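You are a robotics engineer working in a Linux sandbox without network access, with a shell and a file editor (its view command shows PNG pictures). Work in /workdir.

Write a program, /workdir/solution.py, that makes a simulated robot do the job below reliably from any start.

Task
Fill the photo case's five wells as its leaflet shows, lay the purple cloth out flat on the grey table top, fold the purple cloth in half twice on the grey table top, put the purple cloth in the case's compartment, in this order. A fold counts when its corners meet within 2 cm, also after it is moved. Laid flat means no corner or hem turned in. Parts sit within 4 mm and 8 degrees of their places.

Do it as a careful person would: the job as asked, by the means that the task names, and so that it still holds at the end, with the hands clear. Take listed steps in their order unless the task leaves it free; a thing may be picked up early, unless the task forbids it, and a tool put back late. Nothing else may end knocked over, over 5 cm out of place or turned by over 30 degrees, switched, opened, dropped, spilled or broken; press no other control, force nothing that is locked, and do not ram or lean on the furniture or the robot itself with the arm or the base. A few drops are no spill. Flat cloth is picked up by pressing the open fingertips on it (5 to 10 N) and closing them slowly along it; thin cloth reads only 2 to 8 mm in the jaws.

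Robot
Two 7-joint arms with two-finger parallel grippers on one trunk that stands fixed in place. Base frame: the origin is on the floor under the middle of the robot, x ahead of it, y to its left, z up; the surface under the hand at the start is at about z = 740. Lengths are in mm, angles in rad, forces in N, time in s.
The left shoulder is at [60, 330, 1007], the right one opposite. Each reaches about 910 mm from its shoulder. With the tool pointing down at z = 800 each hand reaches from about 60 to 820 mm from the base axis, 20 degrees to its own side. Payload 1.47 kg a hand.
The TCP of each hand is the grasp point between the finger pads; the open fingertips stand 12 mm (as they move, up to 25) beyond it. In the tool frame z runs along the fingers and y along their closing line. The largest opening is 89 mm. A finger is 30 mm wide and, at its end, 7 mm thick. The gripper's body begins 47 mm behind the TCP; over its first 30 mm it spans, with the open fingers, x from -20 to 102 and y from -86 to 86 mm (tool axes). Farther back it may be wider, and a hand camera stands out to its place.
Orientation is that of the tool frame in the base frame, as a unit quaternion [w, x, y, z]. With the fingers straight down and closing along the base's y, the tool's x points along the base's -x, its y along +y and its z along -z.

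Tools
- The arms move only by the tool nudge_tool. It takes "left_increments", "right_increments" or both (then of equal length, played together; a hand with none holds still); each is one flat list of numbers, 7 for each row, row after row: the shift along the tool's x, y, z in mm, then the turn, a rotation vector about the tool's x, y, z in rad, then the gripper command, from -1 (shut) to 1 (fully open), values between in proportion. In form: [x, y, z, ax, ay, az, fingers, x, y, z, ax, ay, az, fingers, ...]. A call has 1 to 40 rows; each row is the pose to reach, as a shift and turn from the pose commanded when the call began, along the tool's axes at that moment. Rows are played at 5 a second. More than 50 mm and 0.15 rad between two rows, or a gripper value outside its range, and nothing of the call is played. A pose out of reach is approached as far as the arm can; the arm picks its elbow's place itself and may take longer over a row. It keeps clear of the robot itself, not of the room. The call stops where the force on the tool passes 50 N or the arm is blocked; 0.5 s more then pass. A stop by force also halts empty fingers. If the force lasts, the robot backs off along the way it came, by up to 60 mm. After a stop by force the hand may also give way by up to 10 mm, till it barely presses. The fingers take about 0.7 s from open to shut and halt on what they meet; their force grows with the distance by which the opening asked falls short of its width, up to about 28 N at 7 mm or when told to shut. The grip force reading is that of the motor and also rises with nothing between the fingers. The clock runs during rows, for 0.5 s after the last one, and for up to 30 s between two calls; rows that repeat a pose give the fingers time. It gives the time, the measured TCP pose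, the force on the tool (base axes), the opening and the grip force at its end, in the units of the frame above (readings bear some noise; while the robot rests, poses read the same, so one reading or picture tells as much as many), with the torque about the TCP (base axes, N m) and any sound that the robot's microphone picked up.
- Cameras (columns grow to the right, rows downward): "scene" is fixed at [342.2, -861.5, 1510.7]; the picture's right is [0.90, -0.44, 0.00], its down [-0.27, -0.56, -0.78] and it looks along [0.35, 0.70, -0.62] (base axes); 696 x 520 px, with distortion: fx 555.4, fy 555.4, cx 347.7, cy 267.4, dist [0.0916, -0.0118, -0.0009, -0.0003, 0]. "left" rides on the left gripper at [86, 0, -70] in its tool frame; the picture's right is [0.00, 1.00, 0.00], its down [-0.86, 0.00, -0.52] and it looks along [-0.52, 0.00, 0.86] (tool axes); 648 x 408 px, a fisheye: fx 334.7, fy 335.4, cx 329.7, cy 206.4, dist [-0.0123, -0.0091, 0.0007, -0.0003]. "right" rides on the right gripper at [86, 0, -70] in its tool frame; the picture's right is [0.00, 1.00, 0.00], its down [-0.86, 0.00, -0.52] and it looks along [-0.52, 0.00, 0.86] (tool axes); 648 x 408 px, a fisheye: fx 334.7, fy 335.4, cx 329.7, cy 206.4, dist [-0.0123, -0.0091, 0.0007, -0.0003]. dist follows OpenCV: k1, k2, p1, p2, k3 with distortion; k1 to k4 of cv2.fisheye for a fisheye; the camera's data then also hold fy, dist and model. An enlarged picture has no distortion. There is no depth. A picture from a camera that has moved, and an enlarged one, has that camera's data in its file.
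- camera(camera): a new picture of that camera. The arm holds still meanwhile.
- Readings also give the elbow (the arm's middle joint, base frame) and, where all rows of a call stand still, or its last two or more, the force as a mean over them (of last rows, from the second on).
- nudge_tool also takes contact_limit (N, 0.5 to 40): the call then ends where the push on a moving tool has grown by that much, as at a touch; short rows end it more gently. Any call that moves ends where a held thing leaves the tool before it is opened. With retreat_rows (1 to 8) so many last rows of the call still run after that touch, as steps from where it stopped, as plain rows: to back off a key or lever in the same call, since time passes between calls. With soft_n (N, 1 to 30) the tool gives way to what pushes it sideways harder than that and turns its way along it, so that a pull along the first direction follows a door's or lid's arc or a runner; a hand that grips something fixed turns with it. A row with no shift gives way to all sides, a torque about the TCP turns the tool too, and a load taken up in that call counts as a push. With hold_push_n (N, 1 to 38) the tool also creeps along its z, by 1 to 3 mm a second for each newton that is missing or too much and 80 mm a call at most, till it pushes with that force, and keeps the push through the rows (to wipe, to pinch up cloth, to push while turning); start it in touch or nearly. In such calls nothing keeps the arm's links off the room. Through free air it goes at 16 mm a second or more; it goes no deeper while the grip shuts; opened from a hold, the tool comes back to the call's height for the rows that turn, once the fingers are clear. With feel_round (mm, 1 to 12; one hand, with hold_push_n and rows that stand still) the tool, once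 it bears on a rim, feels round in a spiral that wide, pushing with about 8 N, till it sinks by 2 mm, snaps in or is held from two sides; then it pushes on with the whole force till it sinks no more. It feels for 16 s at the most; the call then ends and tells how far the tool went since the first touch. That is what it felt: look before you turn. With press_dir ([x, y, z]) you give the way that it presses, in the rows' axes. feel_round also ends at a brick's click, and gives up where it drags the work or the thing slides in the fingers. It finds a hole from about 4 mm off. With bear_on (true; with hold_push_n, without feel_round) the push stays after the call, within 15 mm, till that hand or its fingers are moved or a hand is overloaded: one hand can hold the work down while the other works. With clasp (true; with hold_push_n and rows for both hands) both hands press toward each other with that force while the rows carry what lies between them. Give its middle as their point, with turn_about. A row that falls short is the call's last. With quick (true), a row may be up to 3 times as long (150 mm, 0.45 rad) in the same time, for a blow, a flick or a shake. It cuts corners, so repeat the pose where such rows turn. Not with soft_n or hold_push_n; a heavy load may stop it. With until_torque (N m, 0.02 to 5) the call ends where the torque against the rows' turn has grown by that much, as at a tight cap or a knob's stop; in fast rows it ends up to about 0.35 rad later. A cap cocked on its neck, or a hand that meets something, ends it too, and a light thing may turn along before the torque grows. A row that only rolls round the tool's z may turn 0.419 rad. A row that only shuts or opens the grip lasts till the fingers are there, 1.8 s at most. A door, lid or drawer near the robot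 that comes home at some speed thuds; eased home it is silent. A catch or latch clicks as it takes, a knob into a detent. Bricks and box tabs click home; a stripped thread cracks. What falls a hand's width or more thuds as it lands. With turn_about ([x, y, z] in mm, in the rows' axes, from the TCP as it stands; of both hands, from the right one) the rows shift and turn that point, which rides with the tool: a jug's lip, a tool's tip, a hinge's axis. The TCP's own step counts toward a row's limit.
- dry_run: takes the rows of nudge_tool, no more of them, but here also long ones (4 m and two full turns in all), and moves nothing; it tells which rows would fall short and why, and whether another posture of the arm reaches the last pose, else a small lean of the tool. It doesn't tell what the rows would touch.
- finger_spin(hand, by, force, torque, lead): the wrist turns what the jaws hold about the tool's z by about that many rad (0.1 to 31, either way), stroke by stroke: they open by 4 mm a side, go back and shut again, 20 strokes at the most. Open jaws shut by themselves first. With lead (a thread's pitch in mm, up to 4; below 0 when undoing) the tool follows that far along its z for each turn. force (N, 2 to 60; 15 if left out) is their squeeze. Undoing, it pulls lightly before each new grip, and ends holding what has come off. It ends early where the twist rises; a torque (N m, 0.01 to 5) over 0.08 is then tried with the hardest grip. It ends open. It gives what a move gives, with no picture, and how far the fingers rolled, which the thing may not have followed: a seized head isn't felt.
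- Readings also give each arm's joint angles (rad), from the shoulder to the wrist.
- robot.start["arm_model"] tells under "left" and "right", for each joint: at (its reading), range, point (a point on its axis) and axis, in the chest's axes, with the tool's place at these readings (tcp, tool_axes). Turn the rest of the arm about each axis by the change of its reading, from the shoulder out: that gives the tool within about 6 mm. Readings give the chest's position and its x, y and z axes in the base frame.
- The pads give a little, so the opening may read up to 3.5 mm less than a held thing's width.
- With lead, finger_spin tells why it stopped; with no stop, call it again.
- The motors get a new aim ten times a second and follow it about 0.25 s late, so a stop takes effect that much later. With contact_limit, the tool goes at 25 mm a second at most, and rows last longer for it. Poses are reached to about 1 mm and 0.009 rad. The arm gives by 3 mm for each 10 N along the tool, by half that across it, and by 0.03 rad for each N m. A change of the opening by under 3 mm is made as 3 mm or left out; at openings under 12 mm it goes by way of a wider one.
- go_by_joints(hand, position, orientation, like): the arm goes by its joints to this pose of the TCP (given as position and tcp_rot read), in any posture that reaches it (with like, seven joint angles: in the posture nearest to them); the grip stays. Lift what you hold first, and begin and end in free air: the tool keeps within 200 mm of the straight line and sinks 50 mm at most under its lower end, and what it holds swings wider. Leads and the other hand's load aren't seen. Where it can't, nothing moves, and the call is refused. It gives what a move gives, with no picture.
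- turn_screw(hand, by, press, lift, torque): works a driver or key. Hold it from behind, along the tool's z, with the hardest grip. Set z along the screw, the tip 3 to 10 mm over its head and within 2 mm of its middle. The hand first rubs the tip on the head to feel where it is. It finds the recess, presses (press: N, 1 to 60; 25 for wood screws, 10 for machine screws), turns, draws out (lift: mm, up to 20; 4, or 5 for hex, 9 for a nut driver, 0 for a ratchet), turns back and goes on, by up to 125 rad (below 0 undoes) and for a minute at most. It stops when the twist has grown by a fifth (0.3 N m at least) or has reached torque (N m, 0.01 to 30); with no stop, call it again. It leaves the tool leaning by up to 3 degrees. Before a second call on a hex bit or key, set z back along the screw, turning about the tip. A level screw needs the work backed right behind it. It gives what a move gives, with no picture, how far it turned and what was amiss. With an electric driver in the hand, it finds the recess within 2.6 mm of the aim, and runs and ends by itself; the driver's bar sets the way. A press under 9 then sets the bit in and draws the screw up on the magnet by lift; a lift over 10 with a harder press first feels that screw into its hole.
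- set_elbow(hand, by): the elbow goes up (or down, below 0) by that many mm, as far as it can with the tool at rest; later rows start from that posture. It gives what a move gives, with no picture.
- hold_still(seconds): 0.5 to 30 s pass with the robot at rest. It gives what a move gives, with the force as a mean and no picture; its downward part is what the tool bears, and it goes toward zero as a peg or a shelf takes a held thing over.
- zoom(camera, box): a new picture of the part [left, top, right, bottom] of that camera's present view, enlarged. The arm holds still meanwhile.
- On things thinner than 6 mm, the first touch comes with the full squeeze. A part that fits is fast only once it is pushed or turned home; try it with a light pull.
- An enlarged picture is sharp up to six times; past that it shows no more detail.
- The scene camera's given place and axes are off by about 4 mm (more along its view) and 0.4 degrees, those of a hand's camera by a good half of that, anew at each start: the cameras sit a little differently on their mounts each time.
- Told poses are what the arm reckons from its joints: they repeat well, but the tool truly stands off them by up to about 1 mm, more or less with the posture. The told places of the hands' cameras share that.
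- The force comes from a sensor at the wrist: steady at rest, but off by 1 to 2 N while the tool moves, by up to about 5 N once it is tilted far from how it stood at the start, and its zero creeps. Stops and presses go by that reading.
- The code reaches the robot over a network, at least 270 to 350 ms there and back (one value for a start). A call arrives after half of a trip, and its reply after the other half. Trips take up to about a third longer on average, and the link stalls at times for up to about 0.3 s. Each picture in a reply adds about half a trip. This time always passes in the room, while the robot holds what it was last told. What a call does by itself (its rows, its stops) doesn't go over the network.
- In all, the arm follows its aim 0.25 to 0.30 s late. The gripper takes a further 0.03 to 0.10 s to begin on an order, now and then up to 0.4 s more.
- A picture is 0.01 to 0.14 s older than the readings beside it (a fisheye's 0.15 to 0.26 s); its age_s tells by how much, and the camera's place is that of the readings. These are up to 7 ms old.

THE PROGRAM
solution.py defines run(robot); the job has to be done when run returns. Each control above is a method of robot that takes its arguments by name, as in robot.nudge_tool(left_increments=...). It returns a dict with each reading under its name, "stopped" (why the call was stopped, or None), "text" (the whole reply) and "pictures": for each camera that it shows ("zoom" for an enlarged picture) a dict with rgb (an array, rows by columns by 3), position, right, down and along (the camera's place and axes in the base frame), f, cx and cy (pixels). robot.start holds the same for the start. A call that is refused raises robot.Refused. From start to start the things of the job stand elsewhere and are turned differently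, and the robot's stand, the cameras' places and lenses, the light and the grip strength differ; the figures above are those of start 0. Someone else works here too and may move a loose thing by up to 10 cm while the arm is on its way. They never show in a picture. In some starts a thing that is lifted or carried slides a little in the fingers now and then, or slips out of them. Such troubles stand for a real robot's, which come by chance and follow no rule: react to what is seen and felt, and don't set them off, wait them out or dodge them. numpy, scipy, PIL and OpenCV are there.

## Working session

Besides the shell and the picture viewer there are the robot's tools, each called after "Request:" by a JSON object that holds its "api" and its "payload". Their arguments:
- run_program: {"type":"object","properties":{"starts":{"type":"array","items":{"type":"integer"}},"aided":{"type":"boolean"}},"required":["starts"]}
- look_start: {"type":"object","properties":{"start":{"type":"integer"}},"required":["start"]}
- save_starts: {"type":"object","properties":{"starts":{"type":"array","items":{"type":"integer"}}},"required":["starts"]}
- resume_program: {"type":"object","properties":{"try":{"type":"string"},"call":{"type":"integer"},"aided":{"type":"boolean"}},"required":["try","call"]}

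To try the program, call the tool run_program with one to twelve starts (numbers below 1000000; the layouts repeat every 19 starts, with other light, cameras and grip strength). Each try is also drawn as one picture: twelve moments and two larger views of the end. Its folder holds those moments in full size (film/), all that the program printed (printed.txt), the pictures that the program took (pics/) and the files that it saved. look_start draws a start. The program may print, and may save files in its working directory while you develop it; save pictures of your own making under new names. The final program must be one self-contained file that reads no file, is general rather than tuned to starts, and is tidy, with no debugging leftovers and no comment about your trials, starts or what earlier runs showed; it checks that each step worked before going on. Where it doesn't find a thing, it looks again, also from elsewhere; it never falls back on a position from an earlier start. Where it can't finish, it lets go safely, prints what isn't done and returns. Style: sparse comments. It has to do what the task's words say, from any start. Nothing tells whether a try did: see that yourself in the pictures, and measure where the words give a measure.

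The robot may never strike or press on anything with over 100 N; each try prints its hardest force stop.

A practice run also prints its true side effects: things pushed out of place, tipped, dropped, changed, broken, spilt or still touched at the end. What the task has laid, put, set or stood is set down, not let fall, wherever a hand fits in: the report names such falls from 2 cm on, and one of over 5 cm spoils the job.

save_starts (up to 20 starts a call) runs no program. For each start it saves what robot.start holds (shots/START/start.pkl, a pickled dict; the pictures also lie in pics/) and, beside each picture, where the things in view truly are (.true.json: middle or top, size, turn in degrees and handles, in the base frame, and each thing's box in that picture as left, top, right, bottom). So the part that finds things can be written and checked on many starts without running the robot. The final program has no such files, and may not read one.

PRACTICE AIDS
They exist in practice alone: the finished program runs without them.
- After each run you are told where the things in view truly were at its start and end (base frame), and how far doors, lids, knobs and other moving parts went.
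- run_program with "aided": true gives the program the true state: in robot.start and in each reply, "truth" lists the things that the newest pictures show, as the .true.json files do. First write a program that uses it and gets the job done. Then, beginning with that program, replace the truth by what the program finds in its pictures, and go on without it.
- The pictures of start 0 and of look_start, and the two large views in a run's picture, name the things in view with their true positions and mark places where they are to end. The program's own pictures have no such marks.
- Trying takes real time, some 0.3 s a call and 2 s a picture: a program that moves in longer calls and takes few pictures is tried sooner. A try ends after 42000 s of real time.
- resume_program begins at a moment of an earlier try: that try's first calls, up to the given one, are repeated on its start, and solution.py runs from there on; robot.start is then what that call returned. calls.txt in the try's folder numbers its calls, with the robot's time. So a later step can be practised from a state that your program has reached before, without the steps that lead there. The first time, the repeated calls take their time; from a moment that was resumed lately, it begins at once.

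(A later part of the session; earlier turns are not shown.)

```bash
cd /workdir; cat src/parts.py src/main.py
```

```text
# ---------------------------------------------------------------- filling the wells

CARRY_Z = TABLE_Z + 86
SURE = 0.5


class Packer:
    def __init__(self, robot, room):
        self.robot, self.room, self.hand = robot, room, robot.right

    # ---- looking

    def inspect(self, kind, guess, reach=30):
        """Fit the part in two close pictures from different sides."""
        robot, hand, views = self.robot, self.hand, []
        ground = CASE_TOP - WELL_DEPTH if norm(guess[:2] - self.room.well(kind)) < 15 else self.room.ground(guess)
        away, first = bearing(guess - hand.shoulder), hand.twist()
        for yaw in (first, first + (70 if first < 180 else -70)):
            robot.travel(hand, *hand.vantage(guess, 200, away + yaw), MAX_OPENING)
            views.append(robot.zoom(hand, guess, reach + 40))
        part = locate_part(views, kind, guess, reach, ground)
        say("  inspect", kind.name, part.centre, part.tilt, part.score * 100, Spy.me.truth.get(kind.name, {}).get("centre"))
        return part if part.score > SURE else None

    def find(self, kind, waiting, first_look):
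        room = self.room
        leads = [room.parts[kind]] if kind in room.parts else []
        for attempt in range(first_look, first_look + 6):
            for lead in leads:
                part = self.inspect(kind, lead.centre)
                if part:
                    room.parts[kind] = part
                    return part
                room.false_leads.append(lead)
            room.look_for_parts(waiting, attempt)
            leads = room.leads(kind)[:2]
        raise GiveUp(f"the {kind.name} was not found")

    def in_hand(self, expected):
        """The held part in the tool's axes as the camera sees it, or None if it is gone."""
        hand, kind = self.hand, expected.kind
        if hand.width < 2 * kind.radius - 9:
            return None
        view = self.robot.zoom(hand, hand.pos + hand.rot @ expected.centre, 48)
        best = None
        for drop, swing in sorted(product((0, 7, 14), (0, -12, 12, -25, 25)), key=lambda slide: slide[0] + abs(slide[1])):
            guess = expected.moved(0, turn([0, 1, 0], swing)).moved(hand.pos - drop * UP, hand.rot)
            part = refine_part([view], guess, (4, 2.5, 1.5, 1), (4, 4, 4, 5, 5))
            best = part if best is None or part.score > best.score else best
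            if best.score > 0.6:
                break
        held = best.moved(-hand.rot.T @ hand.pos, hand.rot.T)
        say("  held", held.centre - expected.centre, angle_between(held.axis, expected.axis), held.score * 100)
        return held if held.score > 0.35 else expected

    def unseated(self, kinds):
        """Those of the kinds that are not seen in their wells, neither in two pictures of all wells nor from close by."""
        room, first = self.room, self.hand.twist()
        views = [room.well_view(yaw) for yaw in (first, first + (90 if first < 180 else -90))]

        def seat(kind):
            return Part(kind, at(room.well(kind), CASE_TOP - WELL_DEPTH + kind.height / 2), UP)

        def is_home(part, play):
            if part is None or part.score < 0.35:
                return False
            offset = part.centre - seat(part.kind).centre
            say("  seated?", part.kind.name, offset, part.tilt, part.score * 100)
            return norm(offset[:2]) < play and abs(offset[2]) < 4 and part.tilt < 2 * play

        missing = [kind for kind in kinds
                   if not is_home(refine_part(views, seat(kind), (6, 4, 2.5, 1.5), (20, 20, 20, 0.3, 0.3), WELL_DEPTH + 2), 5)]
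        if missing:
            room.look_for_case()
        room.parts.update({kind: seat(kind) for kind in kinds})
        return [kind for kind in missing if not is_home(self.inspect(kind, seat(kind).centre, 14), 10)]

    # ---- planning

    def pose_for(self, held, foot, yaw):
        """The tool's pose that holds the part upright on that foot."""
        rot = tool_axes(yaw)
        rot = turn(np.cross(rot @ held.axis, UP), angle_between(rot @ held.axis, UP)) @ rot
        return foot - rot @ held.foot, rot

    def best_pose(self, poses, opening, skip):
        """Of (cost, position, axes), the reachable one with the best mix of cost, clearance and short turn."""
        hand, ranked = self.hand, []
        for cost, position, rot in poses:
            if hand.reaches(position, rot) and hand.reaches(position + 85 * UP, rot):
                room = min(self.room.clearance(hand, position + rise * UP, rot, opening, skip) for rise in (0, 25))
                cost += abs(Posture(hand, position, rot).roll - hand.roll) - 2 * min(room, 12) - 10 * min(room, 1.5)
                ranked.append((cost, position, rot, room))
        return min(ranked, key=lambda pose: pose[0], default=None)

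    def plan_grasp(self, part):
        kind, reach = part.kind, tip_length(2 * part.kind.radius)
        seat = at(self.room.well(kind), CASE_TOP - WELL_DEPTH)
        plans = []
        for margin in (18, 9):
            poses = []
            if part.tilt < 12:
                for pitch in (0, -15, -30):
                    rots = [tool_axes(yaw, pitch) for yaw in range(0, 360, 15)]
                    tips = part.foot + part.axis * (WELL_DEPTH + 3 - pitch / 4)
                    if any(self.hand.reaches(tips - part.foot + seat - reach * rot[:, 2], rot, 0.01) for rot in rots):
                        poses += [(-pitch / 2, tips - reach * rot[:, 2], rot) for rot in rots]
            else:
                for pitch, height, depth in product((44, 33, 22, 11, 0, -11), (21, 26, 31), (0, 3, 6, 9)):
                    rot, slant = tool_axes(bearing(-part.axis), pitch), part.tilt - pitch
                    cost = max(slant - 45, 0) / 3 + 3 * max(slant - 69, 0) + abs(height - kind.height / 2) / 3 - 2.2 * depth
                    poses.append((cost, part.foot + height * part.axis + (depth - reach) * rot[:, 2], rot))
            best = self.best_pose(poses, 2 * kind.radius + margin, kind)
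            if best:
                plans.append((*best, 2 * kind.radius + margin))
                if best[3] > 2.5:
                    break
        return min(plans, key=lambda plan: plan[0])[1:] if plans else None

    def free_spots(self):
        room, shoulder = self.room, self.hand.shoulder[:2]
        spots = lattice(*FIELD, 25).reshape(-1, 2)
        gaps = [-room.table.gap(spots) - 15] + [thing.gap(spots) for thing in (room.case, room.board, room.heap) if thing]
        gaps += [np.linalg.norm(spots - part.centre[:2], axis=1) - 40 for part in room.parts.values()]
        gaps = np.min(gaps + ([room.leaflet.gap(spots) - 40] if room.leaflet else []), axis=0)
        reach = np.linalg.norm(spots - shoulder, axis=1)
        good = (gaps > 32) & (reach > 250) & (reach < 670)
        return spots[good][np.argsort(np.abs(reach - 500)[good] / 8 - np.minimum(gaps[good], 70))]

    # ---- moving

    def pick(self, part):
        """Grip the part and lift it; gives it in the tool's axes, or None."""
        robot, hand, kind = self.robot, self.hand, part.kind
        plan = self.plan_grasp(part)
        if plan is None:
            raise GiveUp(f"the {kind.name} cannot be gripped where it is")
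        position, rot, _, opening = plan
        say("  grasp", position, bearing(rot[:, 1]) - 90, angle_between(rot[:, 2], -UP), plan[2], opening)
        del self.room.parts[kind]
        robot.travel(hand, position + UP * (kind.height - 5), rot, opening)
        touched = not robot.move(hand, position, speed=25, contact_limit=5)
        if norm(hand.pos - position) < 5:
            if touched:
                robot.move(hand, hand.pos + 1.5 * UP, settle=0)
            seen = refine_part([robot.zoom(hand, part.centre, 48)], part, (3, 1.5, 1), (3, 3, 3, 3, 3))
            say("  at grip", seen.centre - part.centre, seen.score * 100)
            if seen.score > 0.3:
                robot.grip([hand], 2 * kind.radius - 10, rows=3, settle=2)
                if abs(hand.width - 2 * kind.radius) < 5:
                    held = part.moved(-hand.rot.T @ hand.pos, hand.rot.T)
                    robot.move(hand, at(hand.pos, hand.pos[2] + CARRY_Z - part.foot[2] + kind.radius * norm(part.axis[:2])), speed=150)
                    return Part(kind, held.centre * [1, 0, 1], held.axis * [1, 0, 1])
                robot.grip([hand], opening)
        robot.move(hand, hand.pos + 70 * UP, speed=150)
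        return None

    def let_go(self, kind, back):
        self.robot.grip([self.hand], 2 * kind.radius + 10, rows=3, settle=2)
        self.robot.move(self.hand, self.hand.pos + back, speed=120, settle=0)

    def stand_up(self, held):
        """Set a toppled part on its foot on a free spot of the table."""
        robot, hand, kind = self.robot, self.hand, held.kind
        best = None
        for spot in self.free_spots()[:40]:
            foot = at(spot, TABLE_Z)
            pose = self.best_pose([(0, *self.pose_for(held, foot + 6 * UP, yaw)) for yaw in range(0, 360, 20)], 2 * kind.radius + 10, kind)
            if pose and (best is None or pose[3] > best[1][3]):
                best = (foot, pose)
                if pose[3] > 7:
                    break
        if best is None:
            raise GiveUp(f"there is no room to stand the {kind.name} up")
        foot, (_, position, rot, _) = best
        say("  stand at", foot, bearing(rot[:, 1]) - 90, angle_between(rot[:, 2], -UP), best[1][3])
        robot.travel(hand, position + 110 * UP, rot, floor=TABLE_Z + 170)
        robot.untangle(hand)
        robot.move(hand, position + 40 * UP, rot, speed=25, contact_limit=8)
        held = self.in_hand(held)
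        if held:
            position, rot = self.pose_for(held, foot, hand.yaw())
            robot.move(hand, position + 20 * UP, rot)
            robot.move(hand, position - 6 * UP, speed=15, contact_limit=2.5)
            self.let_go(kind, 25 * UP - 60 * hand.rot[:, 2])
            robot.move(hand, hand.pos + 120 * UP, settle=0)
            self.room.parts[kind] = Part(kind, foot + UP * kind.height / 2, UP)

    def insert(self, held):
        """Put the held part in its well; False if it was lost on the way."""
        robot, hand, room, kind = self.robot, self.hand, self.room, held.kind
        for _ in range(5):
            seat = at(room.well(kind), CASE_TOP - WELL_DEPTH)
            pose = self.best_pose([(0, *self.pose_for(held, seat + 10 * UP, yaw)) for yaw in range(0, 360, 15)], 2 * kind.radius + 10, kind)
            if pose is None:
                break
            yaw = bearing(pose[2][:, 1]) - 90
            position, rot = self.pose_for(held, at(seat[:2] + (kind.radius - 4) * heading(yaw), CARRY_Z), yaw)
            robot.travel(hand, position, rot, floor=position[2])
            held = self.in_hand(held)
            if held is None:
                return False
            xy = refine_well(robot.zoom(hand, at(seat, CASE_TOP), kind.radius + 18), seat[:2], kind.radius + WELL_PLAY)
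            if xy is None:
                room.look_for_case()
                continue
            say("  well", xy - seat[:2])
            room.wells[kind] = room.case.local(xy)
            position, rot = self.pose_for(held, at(xy, seat[2]), yaw)
            robot.move(hand, position + (WELL_DEPTH + 12) * UP, rot, speed=120)
            robot.move(hand, position - 4 * UP, rot, speed=15, contact_limit=3)
            say("  depth", hand.pos[2] - position[2])
            if hand.width > kind.radius and WELL_DEPTH - 4 < hand.pos[2] - position[2] < WELL_DEPTH + 3:
                robot.grip([hand], hand.opening, settle=3, hold_push_n=6, feel_round=3)
            if hand.width < kind.radius or hand.pos[2] - position[2] < 6:
                self.let_go(kind, 60 * UP)
                return True
            robot.move(hand, hand.pos + 40 * UP, speed=100)
        self.stand_up(held)
        return False

    def pack(self, kind, waiting, first_look):
        for attempt in range(6):
            held = self.pick(self.find(kind, waiting, min(first_look + attempt, 1)))
            if held and angle_between(held.axis, -UP) > 35:
                self.stand_up(held)
            elif held and self.insert(held):
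                return
        raise GiveUp(f"the {kind.name} could not be put in its well")

    def fill(self, waiting):
        for count in range(10):
            if not waiting:
                return
            kind, *later = waiting
            self.pack(kind, waiting, count + len(waiting) != len(KINDS))
            waiting = self.unseated([other for other in KINDS if other not in later]) + later
        raise GiveUp("the parts do not stay in their wells")

    def make_room(self):
        """Slide the case aside a little if the cloth would not fit between it and the table's left edge."""
        robot, hand, room, case = self.robot, self.hand, self.room, self.room.case

        def spare(box):
            return room.table.corners()[:, 1].max() - box.corners()[:, 1].max() - CLOTH_SIDE

        places = [Box(case.centre - [0, shift], case.yaw + swing, *CASE_SIZE) for shift in (10, 25, 40) for swing in range(-20, 21, 5)]
        places = [box for box in places if all(thing.gap(box.outline()).min() > 10 for thing in room.furniture()[1:])]
        pose = self.best_pose([(0, at(case.point([along, 106 * side]), CASE_FLOOR + 5 + tip_length(0)), tool_axes(case.yaw + flip))
                               for along, side, flip in product((-20, 10), (1, -1), (0, 180))], 36, None)
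        if spare(case) > 18 or not places or pose is None or pose[3] < 2:
            return
        goal, (_, position, rot, _) = max(places, key=spare), pose
        say("  make room", spare(case), spare(goal), goal.centre, goal.yaw)
        robot.travel(hand, position + 30 * UP, rot, 36)
        if robot.move(hand, position, speed=25, contact_limit=5):
            robot.grip([hand], 0, rows=4, settle=2)
            robot.move(hand, at(goal.point(case.local(position)), position[2]), turn(UP, goal.yaw - case.yaw) @ rot, speed=20, contact_limit=20)
            robot.grip([hand], 36, rows=2)
        robot.move(hand, hand.pos + 70 * UP, speed=150)
        room.look_for_case()


# ---------------------------------------------------------------- the job

STEPS = ["fill the wells", "lay the cloth flat", "fold the cloth", "fold the cloth again", "put the cloth in the compartment"]
CLOTH_TRIES = 4


class Job:
    def __init__(self, api):
        self.robot = Robot(api)
        self.room = Room(self.robot)
        self.packer, self.folder = Packer(self.robot, self.room), Folder(self.robot, self.room)
        self.done = 0

    def uncover_wells(self):
        robot, room = self.robot, self.room
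        for yaw in (-70, -110, -70, -200, -290):
            robot.follow({robot.left: [robot.left.rest()]})
            if room.measure_wells(yaw):
                return
            if room.heap.gap(room.foam().outline()).min() < 0:
                self.folder.draw_out(self.folder.survey())
            robot.rearrange({})
            room.survey()
        raise GiveUp("the wells were not found")

    def lay_flat(self, shape):
        folder = self.folder
        if not folder.is_flat(shape):
            shape = folder.flatten(shape)
        for bearable in (2.3, 2.3, 4, 8, np.inf):
            if not self.robot.left.mount.any():
                shape = folder.calibrate(shape)
            if folder.square_up(shape):
                shape = folder.survey()
            if folder.is_flat(shape) and folder.least_curl(shape) < bearable:
                break
            shape = folder.flatten(shape)
        return shape

    def fold_and_stow(self, shape):
        """Go on from the flat cloth for as long as each step is seen to have worked, or to have changed nothing."""
        folder = self.folder
        looks = {2: folder.is_flat, 3: folder.is_strip, 4: folder.is_packet, 5: folder.is_stowed}
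        steps = {2: folder.fold, 3: folder.fold_again, 4: folder.stow}
        self.done = 2
        for _ in range(12):
            say("PHASE", STEPS[self.done])
            if not steps[self.done](shape):
                break
            height = TABLE_Z + 4.5 * self.done - 4
            shape = folder.survey(height)
            if folder.rumpled and folder.smooth_strip(shape):
                shape = folder.survey(height - 4.5)
            if looks[self.done + 1](shape):
                self.done += 1
            elif not looks[self.done](shape):
                break
            if self.done == len(STEPS):
                return shape
        self.done = 1
        return shape

    def work(self):
        robot, packer, folder = self.robot, self.packer, self.folder
        self.room.survey()
        self.uncover_wells()
        packer.fill(KINDS)
        self.done = 1
        say("PHASE", STEPS[self.done])
        packer.make_room()
        shape = self.fold_and_stow(self.lay_flat(folder.survey()))
        for _ in range(CLOTH_TRIES - 1):
            if self.done < len(STEPS):
                say("PHASE again")
                shape = self.fold_and_stow(self.lay_flat(shape))
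        if self.done < len(STEPS):
            raise GiveUp("the cloth would not fold neatly")
        say("PHASE check")
        robot.rearrange({})
        packer.fill(packer.unseated(KINDS))

    def withdraw(self):
        """Set down whatever is still held and take the hands clear."""
        robot = self.robot
        if any(map(holds_cloth, robot.hands)):
            self.folder.put_down()
        for hand in robot.hands:
            if hand.width > hand.opening + 3:
                robot.move(hand, at(hand.pos, TABLE_Z + 25), speed=25, contact_limit=3)
                robot.grip([hand], hand.width + 14, rows=3)
                robot.move(hand, hand.pos + 100 * UP, speed=120)
        robot.rearrange({})


def run(robot):
    robot = Spy(robot)  # dev
    job = Job(robot)
    try:
        job.work()
        print("Done: the wells are filled and the cloth lies folded in the compartment.")
    except (GiveUp, robot.Refused) as trouble:
        print(f"Stopped: {trouble}. Not done: {', '.join(STEPS[job.done:] or STEPS[:1])}.")
        say("STOPPED", trouble)
    except Exception:  # dev
        say(__import__("traceback").format_exc())
    with suppress(GiveUp, robot.Refused):
        job.withdraw()
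    say("END", job.done, Spy.me.state["t"])
```

```bash
cd /workdir; cat src/clothsee.py src/clothplan.py
```

```text
# ---------------------------------------------------------------- seeing the cloth

CLOTH_SIDE = 340.0


def fit_line(points):
    middle = points.mean(0)
    return middle, np.linalg.svd(points - middle, full_matrices=False)[2][0]


def crossing(first, second):
    steps = np.linalg.lstsq(np.array([first[1], -second[1]]).T, second[0] - first[0], rcond=None)[0]
    return first[0] + steps[0] * first[1]


class Tip:
    """A bend in the cloth's outline, outward or as a notch; `flaw` is near 0 for a crisp corner."""

    def __init__(self, outline, index, notch):
        self.index, self.notch = index, notch
        around = np.take(outline, np.arange(index - 35, index + 36), axis=0, mode="wrap")
        lines = fit_line(around[:26]), fit_line(around[-26:])
        self.sides = [line[1] * np.sign(line[1] @ (line[0] - outline[index])) for line in lines]
        self.angle = angle_between(*self.sides)
        self.xy = around[27 + np.argmin(around[27:44] @ sum(self.sides))]
        self.inside = around[35] + 22 * unit(around.mean(0) - around[35])
        self.blunt = min(norm(crossing(*lines) - self.xy), 40.0)
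        self.corner = crossing(*lines) if self.blunt < 12 else self.xy
        self.flaw = min(max(self.blunt - 4, 0) / 10 + max(abs(self.angle - 90) - 6, 0) / 15 + 4 * notch, 4)


class Silhouette:
    """The cloth as seen from above, on the plane at height z; its outline runs counter-clockwise in 2 mm steps."""

    def __init__(self, view, middle, z):
        grid = lattice(middle - 340, middle + 340, 1)
        self.view, self.low, self.z = view, grid[0, 0], z
        purple = np.uint8(likeness(view.tone(at(grid, z)), "sheen") > 0.7)
        self.mask = np.uint8(ndimage.binary_fill_holes(largest_blob(cv2.morphologyEx(purple, cv2.MORPH_CLOSE, disc(3)))))
        self.share = self.mask.sum() / CLOTH_SIDE ** 2
        if self.share < 0.03:
            return
        self.centre = grid[self.mask > 0].mean(0)
        self.depths = cv2.distanceTransform(self.mask, cv2.DIST_L2, 5) - cv2.distanceTransform(1 - self.mask, cv2.DIST_L2, 5)
        contour = max(cv2.findContours(self.mask, cv2.RETR_EXTERNAL, cv2.CHAIN_APPROX_NONE)[0], key=len)
        contour = ndimage.gaussian_filter1d(contour[:, 0] + self.low, 1.0, axis=0, mode="wrap")
        length = np.r_[0, np.cumsum(np.linalg.norm(np.diff(contour, axis=0), axis=1))]
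        self.outline = np.stack([np.interp(np.arange(length[-1], 0, -2.0), length, column) for column in contour.T], -1)
        bend = self.bends(20)
        self.tips = [Tip(self.outline, i, sign < 0) for sign in (1, -1)
                     for i in np.flatnonzero((sign * bend == ndimage.maximum_filter1d(sign * bend, 41, mode="wrap")) & (sign * bend > 35))]

    def bends(self, steps):
        """The degrees by which the outline turns left at each of its points, between chords of that many steps."""
        back, ahead = self.outline - np.roll(self.outline, steps, 0), np.roll(self.outline, -steps, 0) - self.outline
        return np.degrees(np.arctan2(dot(left_of(back.T).T, ahead), dot(back, ahead)))

    def between(self, first, second):
        return np.arange(first.index, first.index + (second.index - first.index) % len(self.outline)) % len(self.outline)

    def roughness(self, xy):
        """How much the shading varies on the cloth round that point: near 0 on a smooth sheet, 1 or more on a bunch."""
        grid = lattice(xy - 28, xy + 28, 1)
        slope = ndimage.gaussian_gradient_magnitude(np.nan_to_num(self.view.tone(at(grid, self.z))[..., 2]), 1.2)
        inside = self.depth(grid) > 5
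        return 4 * ramp(slope[inside], 0.008, 0.048).sum() / (inside.sum() + 1)

    def depth(self, points):
        """How far inside the outline the points lie."""
        column, row = np.moveaxis(np.clip(np.round(np.asarray(points)[..., :2] - self.low).astype(int), 0, 679), -1, 0)
        return self.depths[row, column]

    def bulge(self, first, second):
        """How far the outline strays from the straight line on its way from one tip to the other."""
        arc = self.outline[self.between(first, second)]
        return np.abs((first.corner - arc) @ left_of(unit(second.corner - first.corner))).max()

    @cached_property
    def edges(self):
        """Start and end of the four straight sides that fit the outline, counter-clockwise."""
        corners = cv2.boxPoints(cv2.minAreaRect(np.float32(self.outline))).astype(float)
        for _ in range(2):
            marks = np.linspace(corners, np.roll(corners, -1, 0), 31, axis=1)[:, 3:-3]
            lines = [fit_line(side) for side in self.outline[np.linalg.norm(marks[:, :, None] - self.outline, axis=3).argmin(2)]]
            corners = np.array([crossing(lines[k - 1], lines[k]) for k in range(4)])
        return np.stack([corners, np.roll(corners, -1, 0)], 1)

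    def overhangs(self):
        """The ways from the corners of the fitted sides to the outline's own tips."""
        corners = self.edges[:, :1]
        ways = self.outline - corners
        weights = np.exp(dot(ways, unit(corners - self.centre)) / 1.5)[..., None]
        return (weights * ways).sum(1) / weights.sum(1)

    def curls(self, other):
        """Each corner with the height of its tip, from the parallax against a picture from elsewhere."""
        corners = self.edges[:, 0]
        same = np.linalg.norm(corners[:, None] - other.edges[:, 0], axis=2).argmin(1)
        parallax = np.subtract(*[(corners - view.origin[:2]) / (view.origin[2] - self.z) for view in (other.view, self.view)])
        return list(zip(corners, dot(other.overhangs()[same] - self.overhangs(), parallax) / np.maximum(dot(parallax, parallax), 0.1)))

    def is_oblong(self, short, long, waves, blunt):
        """Whether the sides' lengths lie in these ranges, with the outline and the corners that near to them."""
        lengths = np.sort([length_of(edge) for edge in self.edges])
        depths = self.depth(np.linspace(self.edges[:, 0], self.edges[:, 1], 31))
        say("  oblong", lengths, np.abs(depths[4:-4]).max(), depths.max(), depths.min())
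        return (short[0] < lengths[0] and lengths[1] < short[1] and long[0] < lengths[2] and lengths[3] < long[1]
                and max(depths.max(), -depths[4:-4].min()) < waves and depths.min() > -blunt)

    def inside(self, edge, inset, share=0.5):
        """The point that far in from an edge, at that share of its length."""
        along, foot = unit(edge[1] - edge[0]), edge[0] + share * (edge[1] - edge[0])
        return foot + (inset - self.depth(foot + np.outer(range(-25, 26, 5), along)).mean()) * left_of(along)

    def edge_facing(self, ahead):
        return min(self.edges, key=lambda edge: abs(wrap(facing(edge) - ahead)))

    def matches(self, view, xy):
        """Whether the picture still shows this outline round that point."""
        grid = lattice(xy[:2] - 130, xy[:2] + 130, 3)
        tone, depth = view.tone(at(grid, self.z)), self.depth(grid)
        telling = np.isfinite(tone[..., 0]) & (np.abs(depth) > 8) & (np.abs(depth) < 22)
        wrong = ((likeness(tone, "sheen") > 0.7) != (depth > 0)) & telling
        say("  match", wrong.sum(), telling.sum())
        return wrong.sum() <= 0.1 * telling.sum()


def clings(view, hand):
    """Whether cloth hides a good part of a finger pad."""
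    pads = [hand.pos + skin([block + [[2], [-2]]], 4) @ hand.rot.T for block in finger_blocks(hand.width)[::4]]
    return any((likeness(view.tone(pad), "purple") > 0.7).mean() > 0.3 for pad in pads)


def length_of(edge):
    return norm(edge[1] - edge[0])


def facing(edge):
    return bearing(edge[1] - edge[0]) - 90


# ---------------------------------------------------------------- planning the cloth's ways

LEANS = np.array([(0, 90), *product((10, 20, 32, 45, 58), range(0, 360, 30))])
LEAN_AXES = np.array([turn(at(heading(way), 0), angle) @ tool_axes(0) for angle, way in LEANS])
BOTH_TIPS_LEVEL = (LEANS[:, 1] % 180 == 90) & (LEANS[:, 0] < 40)
HOVER = 70.0


def excess(value, scale):
    return (np.maximum(value, 0) / scale) ** 2


def pitch_of(rot, yaw):
    """The hand's lean within the plane of what it pinches; a change of it wrings the cloth."""
    return np.degrees(np.arcsin(rot[..., :2, 2] @ heading(yaw)))


class Grasp:
    """One pinch, or two side by side, by which the cloth is drawn along the heading `ahead`."""

    def __init__(self, ahead, opening, hands, spots, flips, slant=0):
        self.ahead, self.opening, self.hands, self.flips = ahead, opening, hands, flips
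        self.start = [(tip, closing + flip, slant * np.sign(flip)) for (tip, closing), flip in zip(spots, flips)]
        tips = np.array([tip[:2] for tip, _ in spots])
        self.middle, self.span = tips.mean(0), norm(tips[0] - tips[-1])
        self.sides = tuple(np.sign((tips - self.middle) @ heading(ahead + 90)))
        self.staggers, self.pitch_play = [], 20.0

    def frame(self, middle, ahead, height, span=0, slant=0):
        """Each hand's fingertip point, yaw and roll; with a slant the wrist leads and the fingertips trail."""
        return [(at(middle + side * span / 2 * heading(ahead + 90), TABLE_Z + height), ahead + flip, slant * np.sign(flip))
                for side, flip in zip(self.sides, self.flips)]


class Sheet:
    """Cloth that hangs by `hang` from pinches `span` apart and is laid by drawing it over the table, or up over a free edge of `table`."""

    def __init__(self, span, hang, run_up, end_height, slant=0, table=None, tug=0):
        self.span, self.hang, self.end_height, self.slant, self.table = span, hang, end_height, slant, table
        self.tug, self.run, self.top, self.width = tug, hang + run_up + tug, hang + 18, max(span + 42, 170)

    def scraped(self, goal):
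        return self.table is not None and goal in (0, 270)

    def lead_in(self, ends, goal):
        """How far behind those ends the cloth is let down."""
        if self.scraped(goal):
            return (ends - self.table.centre) @ heading(goal) + self.table.half @ np.abs(heading(goal)) + 32
        return np.full(ends.shape[:-1], self.run)

    def carry(self, grasp, middle, ahead, end, goal, span):
        swing, last = wrap(goal - ahead), end - (self.lead_in(end, goal) - 100 * self.scraped(goal)) * heading(goal)
        steps = np.linspace(0, 1, int(abs(swing) / 25) + 2)[1:]
        return [grasp.frame(middle + s * (last - middle), ahead + s * swing, self.top, span) for s in steps]

    def lay(self, grasp, end, goal):
        """The table's edge, or else a shallow glide, sweeps the lower hem backward instead of tucking it under."""
        if self.scraped(goal):
            first = [(self.lead_in(end, goal), height, 4, 0) for height in (self.top, self.hang - 110)]
        else:
            first = [(self.run - 8, self.hang + 8, 4, 0), (self.hang - 15 + self.tug, self.hang - 18, 4, 0.3)]
        return [grasp.frame(end - back * heading(goal), goal, height, self.span - slack, share * self.slant)
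                for back, height, slack, share in (*first, (36 + 0.3 * self.tug, 36, 1, 1), (0, self.end_height, 0, 1))]


class Planner:
    def __init__(self, robot, room):
        self.robot, self.room = robot, room
        self.resting = {hand: Posture(hand, hand.rest()[0], tool_axes(180)).balls for hand in robot.hands}

    def grasps(self, ahead, opening, spots, slant=0):
        """Every way to give the spots (place, closing direction) to the hands."""
        spots = [(at(xy, self.room.ground(xy) + (7.5 if slant else 0)), closing) for xy, closing in spots]
        if max(self.room.table.gap(tip) for tip, _ in spots) > -8:
            return []
        return [Grasp(ahead, opening, hands, spots, flips, slant) for hands in permutations(self.robot.hands, len(spots))
                for flips in product((90, -90), repeat=len(spots))]

    def leans(self, hand, tip, yaw, roll, opening, before, pitch, play):
        """The cheapest postures that put the fingertips there and follow on from the one before, near that pitch if one is given."""
        rots = turn(UP, yaw) @ turn([1, 0, 0], roll) @ LEAN_AXES
        positions = tip + 14 * np.abs(rots[:, 2:, 0]) * UP - tip_length(opening) * rots[..., 2]
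        stack = Posture(hand, positions, rots)
        good, costs = stack.ease > 0, excess(LEANS[:, 0], 65) + excess(0.15 - stack.ease, 0.4)
        if tip[2] < TABLE_Z + 30:
            good &= hand.reaches(positions + HOVER * UP, rots) & (BOTH_TIPS_LEVEL | bool(before and roll))
            costs += LEANS[:, 0] / 40
        if pitch is not None:
            costs += ((pitch_of(rots, yaw) - pitch) / play) ** 2
        if before:
            good &= np.abs(stack.roll - before.roll) < 2.2
            costs += 2 * (1 - rots[..., 2] @ before.rot[:, 2])
        for k in sorted(np.flatnonzero(good), key=costs.__getitem__)[:24]:
            widths = (opening,) if before or roll else (opening, opening / 2, 0)
            if all(self.room.clearance(hand, positions[k] + 6 * UP, rots[k], width) > 4 for width in widths):
                yield costs[k], Posture(hand, positions[k], rots[k])

    def crossed(self, grasp, frame):
        first, second = (tip[:2] for tip, *_ in frame)
        return unit(first - second) @ left_of(unit(first + second)) * np.sign(grasp.hands[0].shoulder[1]) < -0.6

    def apart(self, grasp, pair, starting):
        """Whether the arms stay clear of each other in those postures and, near the table, on the way up from them."""
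        if len(pair) == 1:
            return all(ball_gap(pair[0][1].balls, balls) > 30 for hand, balls in self.resting.items() if hand not in grasp.hands)
        for rises in [(0, 0), (HOVER, HOVER)][:1 + (pair[0][1].position[2] < TABLE_Z + 60)] + grasp.staggers * starting:
            arms = [Posture(hand, posture.position + rise * UP, posture.rot).balls for hand, (_, posture), rise in zip(grasp.hands, pair, rises)]
            if ball_gap(*arms) < 4:
                return False
        return True

    def steer(self, grasp, frames, holding=False, pitches=None):
        """The cost of passing the frames and each hand's poses on the way, or None."""
        total, route = 0.0, {hand: [] for hand in grasp.hands}
        postures = [Posture(hand, hand.pos, hand.rot) if holding else None for hand in grasp.hands]
        kept = pitches or [pitch_of(hand.rot, hand.yaw()) if holding else None for hand in grasp.hands]
        for frame in frames:
            if len(frame) == 2 and self.crossed(grasp, frame):
                return None
            for breadth in (1, 16):
                choices = [list(islice(self.leans(hand, *aim, 10 if aim[2] else 30 if before else grasp.opening, before, pitch, grasp.pitch_play), breadth))
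                           for hand, aim, before, pitch in zip(grasp.hands, frame, postures, kept)]
                ranked = sorted(product(*choices), key=lambda pair: sum(cost for cost, _ in pair))
                best = next((pair for pair in ranked if self.apart(grasp, pair, frame is grasp.start)), None)
                if best:
                    break
            else:
                return None
            total, postures = total + sum(cost for cost, _ in best), [posture for _, posture in best]
            for hand, posture in zip(grasp.hands, postures):
                route[hand].append((posture.position, posture.rot, None))
        needed = [[pitch_of(pose[1], aim[1]) for pose, aim in zip(poses, aims)] for poses, aims in zip(route.values(), zip(*frames))]
        if kept[0] is None and np.ptp(needed, axis=1).max() > 3:
            return self.steer(grasp, frames, pitches=[max(values, key=abs) * 0.9 for values in needed])
        return total, route

    def sites(self, sheet, grasp, lure):
        """For each heading, the best places for the pinches to end: (cost, middle, heading)."""
        room, found = self.room, []
        grid = lattice((230, -250), (860, 480), 5)[:, ::3].reshape(-1, 2)
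        for goal in range(0, 360, 15):
            ahead, across = heading(goal), heading(goal + 90)
            if sum(side * across @ unit(hand.shoulder[:2]) for hand, side in zip(grasp.hands, grasp.sides)) < -0.8:
                continue
            lying, swept = (Box((16 - back) / 2 * ahead, goal, back + 16, sheet.width)
                            for back in (sheet.hang + 16, sheet.run))
            ends = grid[room.table.gap(grid[:, None] + lying.corners()).max(1) < 12]
            spare = [np.min([thing.gap(ends[:, None] + box.outline(4)).min(1) for thing in room.furniture()]
                            + [box.gap(np.vstack([room.case.corners(), room.case.centre]) - ends[:, None]).min(1)], axis=0) for box in (lying, swept)]
            costs = (excess(room.table.gap(ends[:, None] + lying.corners()).max(1) + 22, 18)
                     + excess(32 - spare[0], 22) + excess(8 - spare[0], 4) + excess(15 - spare[1], 30)
                     + lure(ends + lying.centre, goal))
            lead_in = sheet.lead_in(ends, goal)
            starts, near = ends - lead_in[:, None] * ahead, 170 if sheet.scraped(goal) else 255
            costs += excess(lead_in - 32 - sheet.run, 100) if sheet.scraped(goal) else excess(room.table.gap(starts) + 20, 70)
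            for hand, side in zip(grasp.hands, grasp.sides):
                for middles, low, high, scale in ((ends, 255, 680, 70), (starts, near, 700 - 0.3 * sheet.top, 140)):
                    distance = np.linalg.norm(middles + side * sheet.span / 2 * across - hand.shoulder[:2], axis=1)
                    costs += excess(distance - high, scale) + excess(low - distance, 40)
            for _ in range(2 if len(ends) else 0):
                best = costs.argmin()
                found.append((costs[best], ends[best], goal))
                costs[np.linalg.norm(ends - ends[best], axis=1) < 45] = np.inf
        return [site for site in found if site[0] < 40]

    def best_way(self, grasps, sheet, lure, frames, holding=False, fit=None, outlook=None):
        """Of the grasps (cost, grasp) and all sites, the cheapest that the arms can do: (grasp, end, heading, route)."""
        sites, ranked = {}, []
        for cost, grasp in grasps:
            first = (0,) if holding else self.steer(grasp, [grasp.start])
            if first:
                key = frozenset(zip(grasp.hands, grasp.sides))
                if key not in sites:
                    sites[key] = self.sites(sheet, grasp, lure)
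                for price, end, goal in sites[key]:
                    price += excess(abs(wrap(goal - grasp.ahead)), 90) + (outlook(grasp, goal) if outlook else 0)
                    ranked.append((cost + first[0] + price, grasp, end, goal))
        best, solved = (np.inf, None), 0
        for cost, grasp, end, goal in sorted(ranked, key=lambda way: way[0])[:200]:
            if cost > best[0] or solved > 14:
                break
            steered = (fit is None or fit(*end, goal)) and self.steer(grasp, frames(grasp, end, goal), holding)
            if steered:
                best, solved = min(best, (cost + steered[0], (grasp, end, goal, steered[1])), key=lambda way: way[0]), solved + 1
        if best[1]:  # dev
            say("  way", best[0], [(h.side[0], t.round().tolist()[:2], round(y)) for h, (t, y, _) in zip(best[1][0].hands, best[1][0].start)], round(best[1][0].ahead), "->", best[1][1], best[1][2], [[round(pitch_of(p[1], bearing(p[1][:, 1]) - 90)) for p in r] for r in best[1][3].values()])
        return best[1]
```

```bash
cd /workdir; sed -n 1,300p src/cloth.py
```

```text
# ---------------------------------------------------------------- handling the cloth

PINCH_FORCE = 8.0
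THICK_RIDGE = 3.0
TWO_LAYERS = 2.55
SLANT = 40
SURVEY_PITCH = 26
STROKED_DIAGONAL = 495.0
LOOP_PULL = 18.0
LOOP_STAGES = [(0, 0, 56, 8), (60, 0, 30, 8), (32, LOOP_PULL, 22, 12)]


def holds_cloth(hand):
    return 0.6 < hand.width < 22


def above(route, height, opening=None):
    return {hand: [(poses[0][0] + height * UP, poses[0][1], opening)] for hand, poses in route.items()}


def anywhere(centres, _):
    return excess(np.linalg.norm(centres - [480, 150], axis=-1), 150)


class Folder:
    def __init__(self, robot, room):
        self.robot, self.room, self.planner = robot, room, Planner(robot, room)
        self.chance = np.random.default_rng(0)
        self.ahead = 0.0
        self.last_held, self.curls, self.crease_insets = [], [], cycle((10, 20, 14))
        self.doubled = self.low_nose = self.rumpled = self.tidied = False

    # ---- looking

    def survey(self, z=TABLE_Z + 2, yaw=180, lean=0):
        robot, room = self.robot, self.room
        for _ in range(5):
            hand, aim = robot.left if room.cloth[1] > 0 else robot.right, at(room.cloth, TABLE_Z)
            robot.rearrange({hand: (*hand.vantage(aim, 500, yaw, lean - SURVEY_PITCH, SURVEY_PITCH), MAX_OPENING)})
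            wide = robot.look(hand)
            heap = find_heap([wide], room.table)
            if heap is None:
                room.survey()
                continue
            room.cloth = (heap.min(0) + heap.max(0)) / 2
            if norm(room.cloth - aim[:2]) < 80:
                radius = np.abs(at(heap - room.cloth, 0) @ wide.axes[:, :2]).max() + 35
                shape = Silhouette(robot.zoom(hand, at(room.cloth, TABLE_Z), radius), room.cloth, z)
                if shape.share < 0.03:
                    continue
                say("survey", shape.centre, shape.share * 100, [(t.corner.round().tolist(), round(t.flaw, 1)) for t in shape.tips], [round(length_of(e)) for e in shape.edges])
                Spy.me.cloth()
                room.check_case(wide)
                return shape
        raise GiveUp("the cloth was not found")

    def calibrate(self, shape):
        """Learn how the left camera sits, from a second picture of the flat cloth with the hand turned round."""
        hand, first = self.robot.left, shape.view
        other = self.survey(yaw=20)
        slides = turn([0, 1, 0], -SURVEY_PITCH)[:, :2]
        shift = slides @ np.linalg.lstsq(((first.tool[1] - other.view.tool[1]) @ slides)[:2], other.centre - shape.centre, rcond=None)[0]
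        say("  left mount", shift)
        if norm(shift) < 9:
            hand.mount[:3] += shift
            other.view.remount(hand.mount)
        return Silhouette(other.view, other.centre, other.z)

    # ---- moving

    def approach(self, goals, shape):
        """Bring the hands over the cloth; with a shape, True only if it still lies so."""
        robot, first = self.robot, next(iter(goals))
        for hand in goals:
            robot.untangle(hand)
        return robot.rearrange(goals) and (shape is None or shape.matches(robot.look(first), first.pos))

    def touch(self, grasp, route, shape, hands=None):
        """Set the fingertips, or only those of some hands, on the cloth at the route's start."""
        if self.approach({hand: path[0] for hand, path in above(route, HOVER, grasp.opening).items()}, shape):
            if self.lower({hand: route[hand] for hand in hands or route}):
                return True
            self.release(grasp.hands, grasp.opening)
        return False

    def lower(self, route):
        self.robot.follow(above(route, -2), speed=25, settle=0, contact_limit=5)
        return all(hand.pos[2] < poses[0][0][2] + 18 for hand, poses in route.items())

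    def gather(self, hands, opening):
        """Press the open fingertips on the cloth and close them along it."""
        for _ in range(3):
            openings = [opening] * 3 + [*np.arange(opening - 8, 14, -8), 0, 0]
            if self.robot.play({hand: [(hand.pos, hand.rot, width) for width in openings] for hand in hands}, hold_push_n=PINCH_FORCE):
                return
            opening = min(hand.width for hand in hands)

    def pinch(self, grasp, route, shape=None):
        """Pinch the cloth up and try the hold."""
        if self.touch(grasp, route, shape):
            self.gather(route, grasp.opening)
            say("  pinched", [hand.width for hand in route])
            Spy.me.cloth()
            if all(map(holds_cloth, route)) and self.robot.follow(above(route, 18), speed=90) and all(map(holds_cloth, route)):
                say("  lifted", [hand.width for hand in route])
                return True
            self.unpinch(route, grasp.opening)
        return False

    def clamp(self, hand, tip, opening):
        """Shut the fingers without pressing, their tips staying at that height."""
        self.robot.play({hand: [(tip - tip_length(max(width, 16)) * hand.rot[:, 2], hand.rot, width)
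                                for width in [*np.arange(opening - 12, 18, -12), 16, 0, 0]]})

    def pinch_doubled(self, grasp, route, shape):
        """Raise the crease and draw it outward: both layers then rise in a loop between the open fingers at the other edge."""
        robot, (edge, crease), (tip, _, _) = self.robot, grasp.hands, grasp.start[0]
        if not self.touch(grasp, route, shape, [crease]):
            return False
        self.gather([crease], grasp.opening)
        say("  crease", crease.width)
        self.rumpled = True
        if holds_cloth(crease) and crease.width > TWO_LAYERS:
            outward, fingers, start = unit(at(grasp.start[1][0] - tip, 0)), edge.rot[:, 2], crease.pos
            tip = route[edge][0][0] + tip_length(grasp.opening) * fingers
            for lift, pull, opening, height in LOOP_STAGES:
                robot.follow({crease: [(start + lift * UP + pull * outward, None, None)],
                              edge: [(tip + height * UP + pull * outward - tip_length(opening) * fingers, None, opening)]}, speed=60, settle=0)
                say("  LOOP", lift and robot.zoom(edge, tip + 26 * UP + pull * outward, 75) and Spy.me.n)
            self.clamp(edge, tip + height * UP + pull * outward, opening)
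            say("  pinched", [hand.width for hand in route], robot.zoom(edge, tip + 26 * UP + pull * outward, 75) and Spy.me.n)
            if all(map(holds_cloth, route)) and edge.width > TWO_LAYERS:
                self.rumpled = self.tidied = False
                return True
            self.release([edge], 40)
        self.unpinch({crease: route[crease]}, grasp.opening, True)
        return False

    def unpinch(self, route, opening, smooth=False):
        self.robot.follow(above(route, 3), speed=25, settle=0, contact_limit=5)
        if smooth:
            self.robot.play({hand: [(hand.pos, hand.rot, width) for width in opening * ramp(np.arange(10), 3, 8)] for hand in route},
                            hold_push_n=PINCH_FORCE)
        self.release(list(route), opening)

    def scoop(self, grasp, route, shape):
        """Slip the lower of the slanted fingers under the raised crease and shut the upper one on it."""
        robot = self.robot

        def poses(lead, back=0):
            return {hand: [(position + (grasp.opening - 4) / 2 * upper_side(rot) + at(lead * heading(grasp.ahead), 0) - back * rot[:, 2],
                            rot, grasp.opening)] for hand, ((position, rot, _), *_) in route.items()}

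        if self.approach({hand: path[0] for hand, path in poses(16, HOVER).items()}, shape):
            robot.follow(poses(16, -4), speed=25, settle=0, contact_limit=2)
            say("  scoop height", [hand.pos[2] - path[0][0][2] for hand, path in poses(16).items()])
            if all(hand.pos[2] < path[0][0][2] + 8 for hand, path in poses(16).items()):
                robot.follow({hand: [(at(path[0][0], hand.pos[2]), None, None)] for hand, path in poses(0).items()}, speed=25, settle=0)
                robot.grip(route, 16, rows=4, settle=0)
                robot.grip(route, 0, settle=2)
                say("  scooped", [hand.width for hand in route])
                if all(map(holds_cloth, route)):
                    return True
            self.release(grasp.hands, grasp.opening)
        return False

    def nip(self, grasp, route, shape):
        """Pin the cloth with one finger just behind its crease, and turn the crease up with the other."""
        (hand, ((position, rot, _), *_)), = route.items()
        outward = at(heading(grasp.ahead), 0) / 2
        if self.touch(grasp, {hand: [(position + (grasp.opening - 4) * outward, rot, None)]}, shape):
            self.robot.play({hand: [(hand.pos - (grasp.opening - max(width, 4)) * outward, hand.rot, width)
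                                    for width in [grasp.opening] * 4 + [*np.arange(grasp.opening - 6, 14, -6), 0, 0]]}, hold_push_n=4)
            say("  nipped", hand.width, self.robot.zoom(hand, hand.fingertips(), 60) and Spy.me.n)
            Spy.me.cloth()
            if holds_cloth(hand) and hand.width > TWO_LAYERS:
                return True
            self.release([hand], grasp.opening)
        return False

    def release(self, hands, opening):
        robot = self.robot
        robot.grip(hands, opening, rows=2, settle=0)
        robot.follow({hand: [(hand.pos - 25 * hand.rot[:, 2] + height * UP, None, None) for height in (0, HOVER - 25)]
                      for hand in hands}, speed=120, settle=0)
        for hand in hands:
            self.shed(hand)

    def shed(self, hand):
        """If the cloth clings to an open finger, rub it off on the table."""
        robot = self.robot
        for force in (6, 9, 12):
            if not clings(robot.look(hand, bare=True), hand):
                return
            say("  snag", hand.side)
            robot.move(hand, rot=tool_axes(hand.yaw()), opening=14)
            robot.move(hand, at(hand.pos, TABLE_Z + 20), speed=25, contact_limit=4)
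            robot.grip([hand], 75, rows=6, hold_push_n=force)
            robot.move(hand, hand.pos + 90 * UP, speed=120)

    def carry(self, route, first, last):
        arrived = self.robot.follow({hand: poses[first:last] for hand, poses in route.items()}, speed=150)
        say("  w", [hand.width for hand in route])
        Spy.me.cloth()
        return all(holds_cloth(hand) and (arrived or norm(hand.pos - poses[last - 1][0]) < 25) for hand, poses in route.items())

    def lay(self, route, first, opening):
        """Follow the route to its end on the table and let go."""
        if all(map(holds_cloth, route)) and self.carry(route, first, -1):
            self.robot.follow({hand: poses[-1:] for hand, poses in route.items()}, speed=25, contact_limit=6)
            self.last_held = [(hand.fingertips()[:2], hand.width > THICK_RIDGE) for hand in route]
            self.release(list(route), opening)
        else:
            self.put_down()

    def way_down(self, hands, sheet, lure=anywhere):
        """A route that lays the cloth which those hands hold now, or None."""
        tips = [hand.fingertips() for hand in hands]
        line = bearing(tips[0] - tips[1]) if len(hands) == 2 else hands[0].yaw()
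        grasps = []
        for ahead in [self.ahead] if len(hands) == 2 else line + np.arange(0, 360, 90):
            flips = [90 * round(wrap(hand.yaw() - ahead) / 90) for hand in hands]
            grasps.append((0, Grasp(ahead, 30, hands, [(tip, ahead) for tip in tips], flips)))

        def frames(grasp, end, goal):
            return sheet.carry(grasp, grasp.middle, grasp.ahead, end, goal, sheet.span - 8) + sheet.lay(grasp, end, goal)

        way = self.planner.best_way(grasps, sheet, lure, frames, holding=True)
        if way:
            self.room.cloth = way[1] - sheet.hang / 2 * heading(way[2])
        return way and way[3]

    def put_down(self):
        """Lay the cloth on the table with one hand, if any still holds it."""
        robot = self.robot
        hand, idle = sorted(robot.hands, key=holds_cloth, reverse=True)
        robot.grip([idle] if holds_cloth(hand) else robot.hands, 50)
        lift = [(at(hand.pos, max(hand.pos[2], TABLE_Z + 200)), None, None)]
        robot.follow({hand: 2 * lift, idle: [(at(idle.pos, max(idle.pos[2], TABLE_Z + 200)), None, None), idle.rest()]})
        if holds_cloth(hand):
            route = self.way_down([hand], Sheet(0, 380, 0, 12))
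            if route and self.carry(route, 0, -1):
                robot.follow({hand: route[hand][-1:]}, speed=25, contact_limit=6)
            elif holds_cloth(hand):
                robot.move(hand, at(hand.pos, TABLE_Z + 45), speed=25, contact_limit=4)
            self.last_held = []
            self.release([hand], 44)

    # ---- laying it flat

    def corner_spot(self, tip, side, inset):
        """Where to pinch a tip across the edge before it (0) or after it (1), and the direction to close in."""
        along = tip.sides[side]
        inward = left_of(along) * (1 if side else -1)
        reach = 30 if tip.notch else np.clip(8 + (inset + 25) / np.tan(np.radians(tip.angle + 0.1)), 20, 60)
        return tip.corner + reach * along + inset * inward, bearing(-inward)

    def hems(self, shape, inset):
        """Pairs of pinches (place, closing direction) that may hold one hem, each with a doubt that is near 0 for a whole, plain one."""
        frills = np.maximum(shape.bends(6), 0)
        for pair in permutations(shape.tips, 2):
            first, second = pair
            length = norm(first.corner - second.corner)
            again = [thick for tip in pair for xy, thick in self.last_held if norm(tip.xy - xy) < 60]
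            doubt = 0.3 * len(again) + 0.8 * sum(again) + 1.5 * (len(again) > 1 and shape.share < 0.9)
            shortness = (CLOTH_SIDE - 10 - length) / (55 - 30 * ramp(shape.share, 0.7, 0.85))
            spots = [self.corner_spot(first, 1, inset), self.corner_spot(second, 0, inset)]
            yield (doubt + max((length - CLOTH_SIDE - 8) / 10, shortness, 0) + 0.35 * (first.flaw + second.flaw)
                   + min(shape.bulge(*pair) / 12, 5) + 1.8 * sum(shape.roughness(xy) for xy, _ in spots)), spots
            if shape.share < 0.3 and not (first.notch or second.notch):
                # In a heap the folds make smooth outlines, and a gathered hem a frilly one.
                arc = shape.between(*pair)
                yield (doubt + 3.5 - frills[arc].mean() / 6 + abs(2 * len(arc) - 0.58 * CLOTH_SIDE) / 70 + (first.angle + second.angle) / 100
                       + shape.bulge(*pair) / 80), [(tip.inside, facing([first.xy, second.xy])) for tip in pair]

    def spread(self, shape, whim, over, inset):
        """Take the two tips likeliest to be the ends of a hem, pull them taut and draw the cloth over the table, if `over` on its other face."""
        robot, grasps, sure = self.robot, [], set()
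        for doubt, spots in self.hems(shape, inset):
            if norm(spots[0][0] - spots[1][0]) > 80 and min(shape.depth(xy) for xy, _ in spots) > 6:
                ways = self.planner.grasps(bearing(spots[1][0] - spots[0][0]) - 90 + 180 * over, 50,
                                           [(xy, closing + 180 * over) for xy, closing in spots])
                sure.update(ways if doubt < 1.0 and shape.share > 0.75 else [])
                cost = 3 * doubt + whim * self.chance.random()
                grasps += [(cost, grasp) for grasp in ways]
        sheet = Sheet(CLOTH_SIDE - 42, 328 - inset, 90, 18, SLANT if over else -SLANT, self.room.table)
        faults = [bearing(xy - shape.centre) for xy in shape.edges[:, 0] if shape.share > 0.8 and shape.depth(xy) < -14]

        def lure(centres, goal):
            return anywhere(centres, goal) + 1.5 * (not sheet.scraped(goal))

        def outlook(grasp, goal):
            """The table's edge opens tucked corners that trail; others had best end on the near side, to trail next time."""
            return sum(3 + 3 * ramp(abs(wrap(fault + goal - grasp.ahead)), 110, 45) for fault in faults
                       if not (sheet.scraped(goal) and abs(wrap(fault - grasp.ahead)) > 90)) / max(len(faults), 1) ** 0.5

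        def frames(grasp, end, goal):
            middle, span = grasp.middle + (60 if over else -60) * heading(grasp.ahead), grasp.span - 6
```

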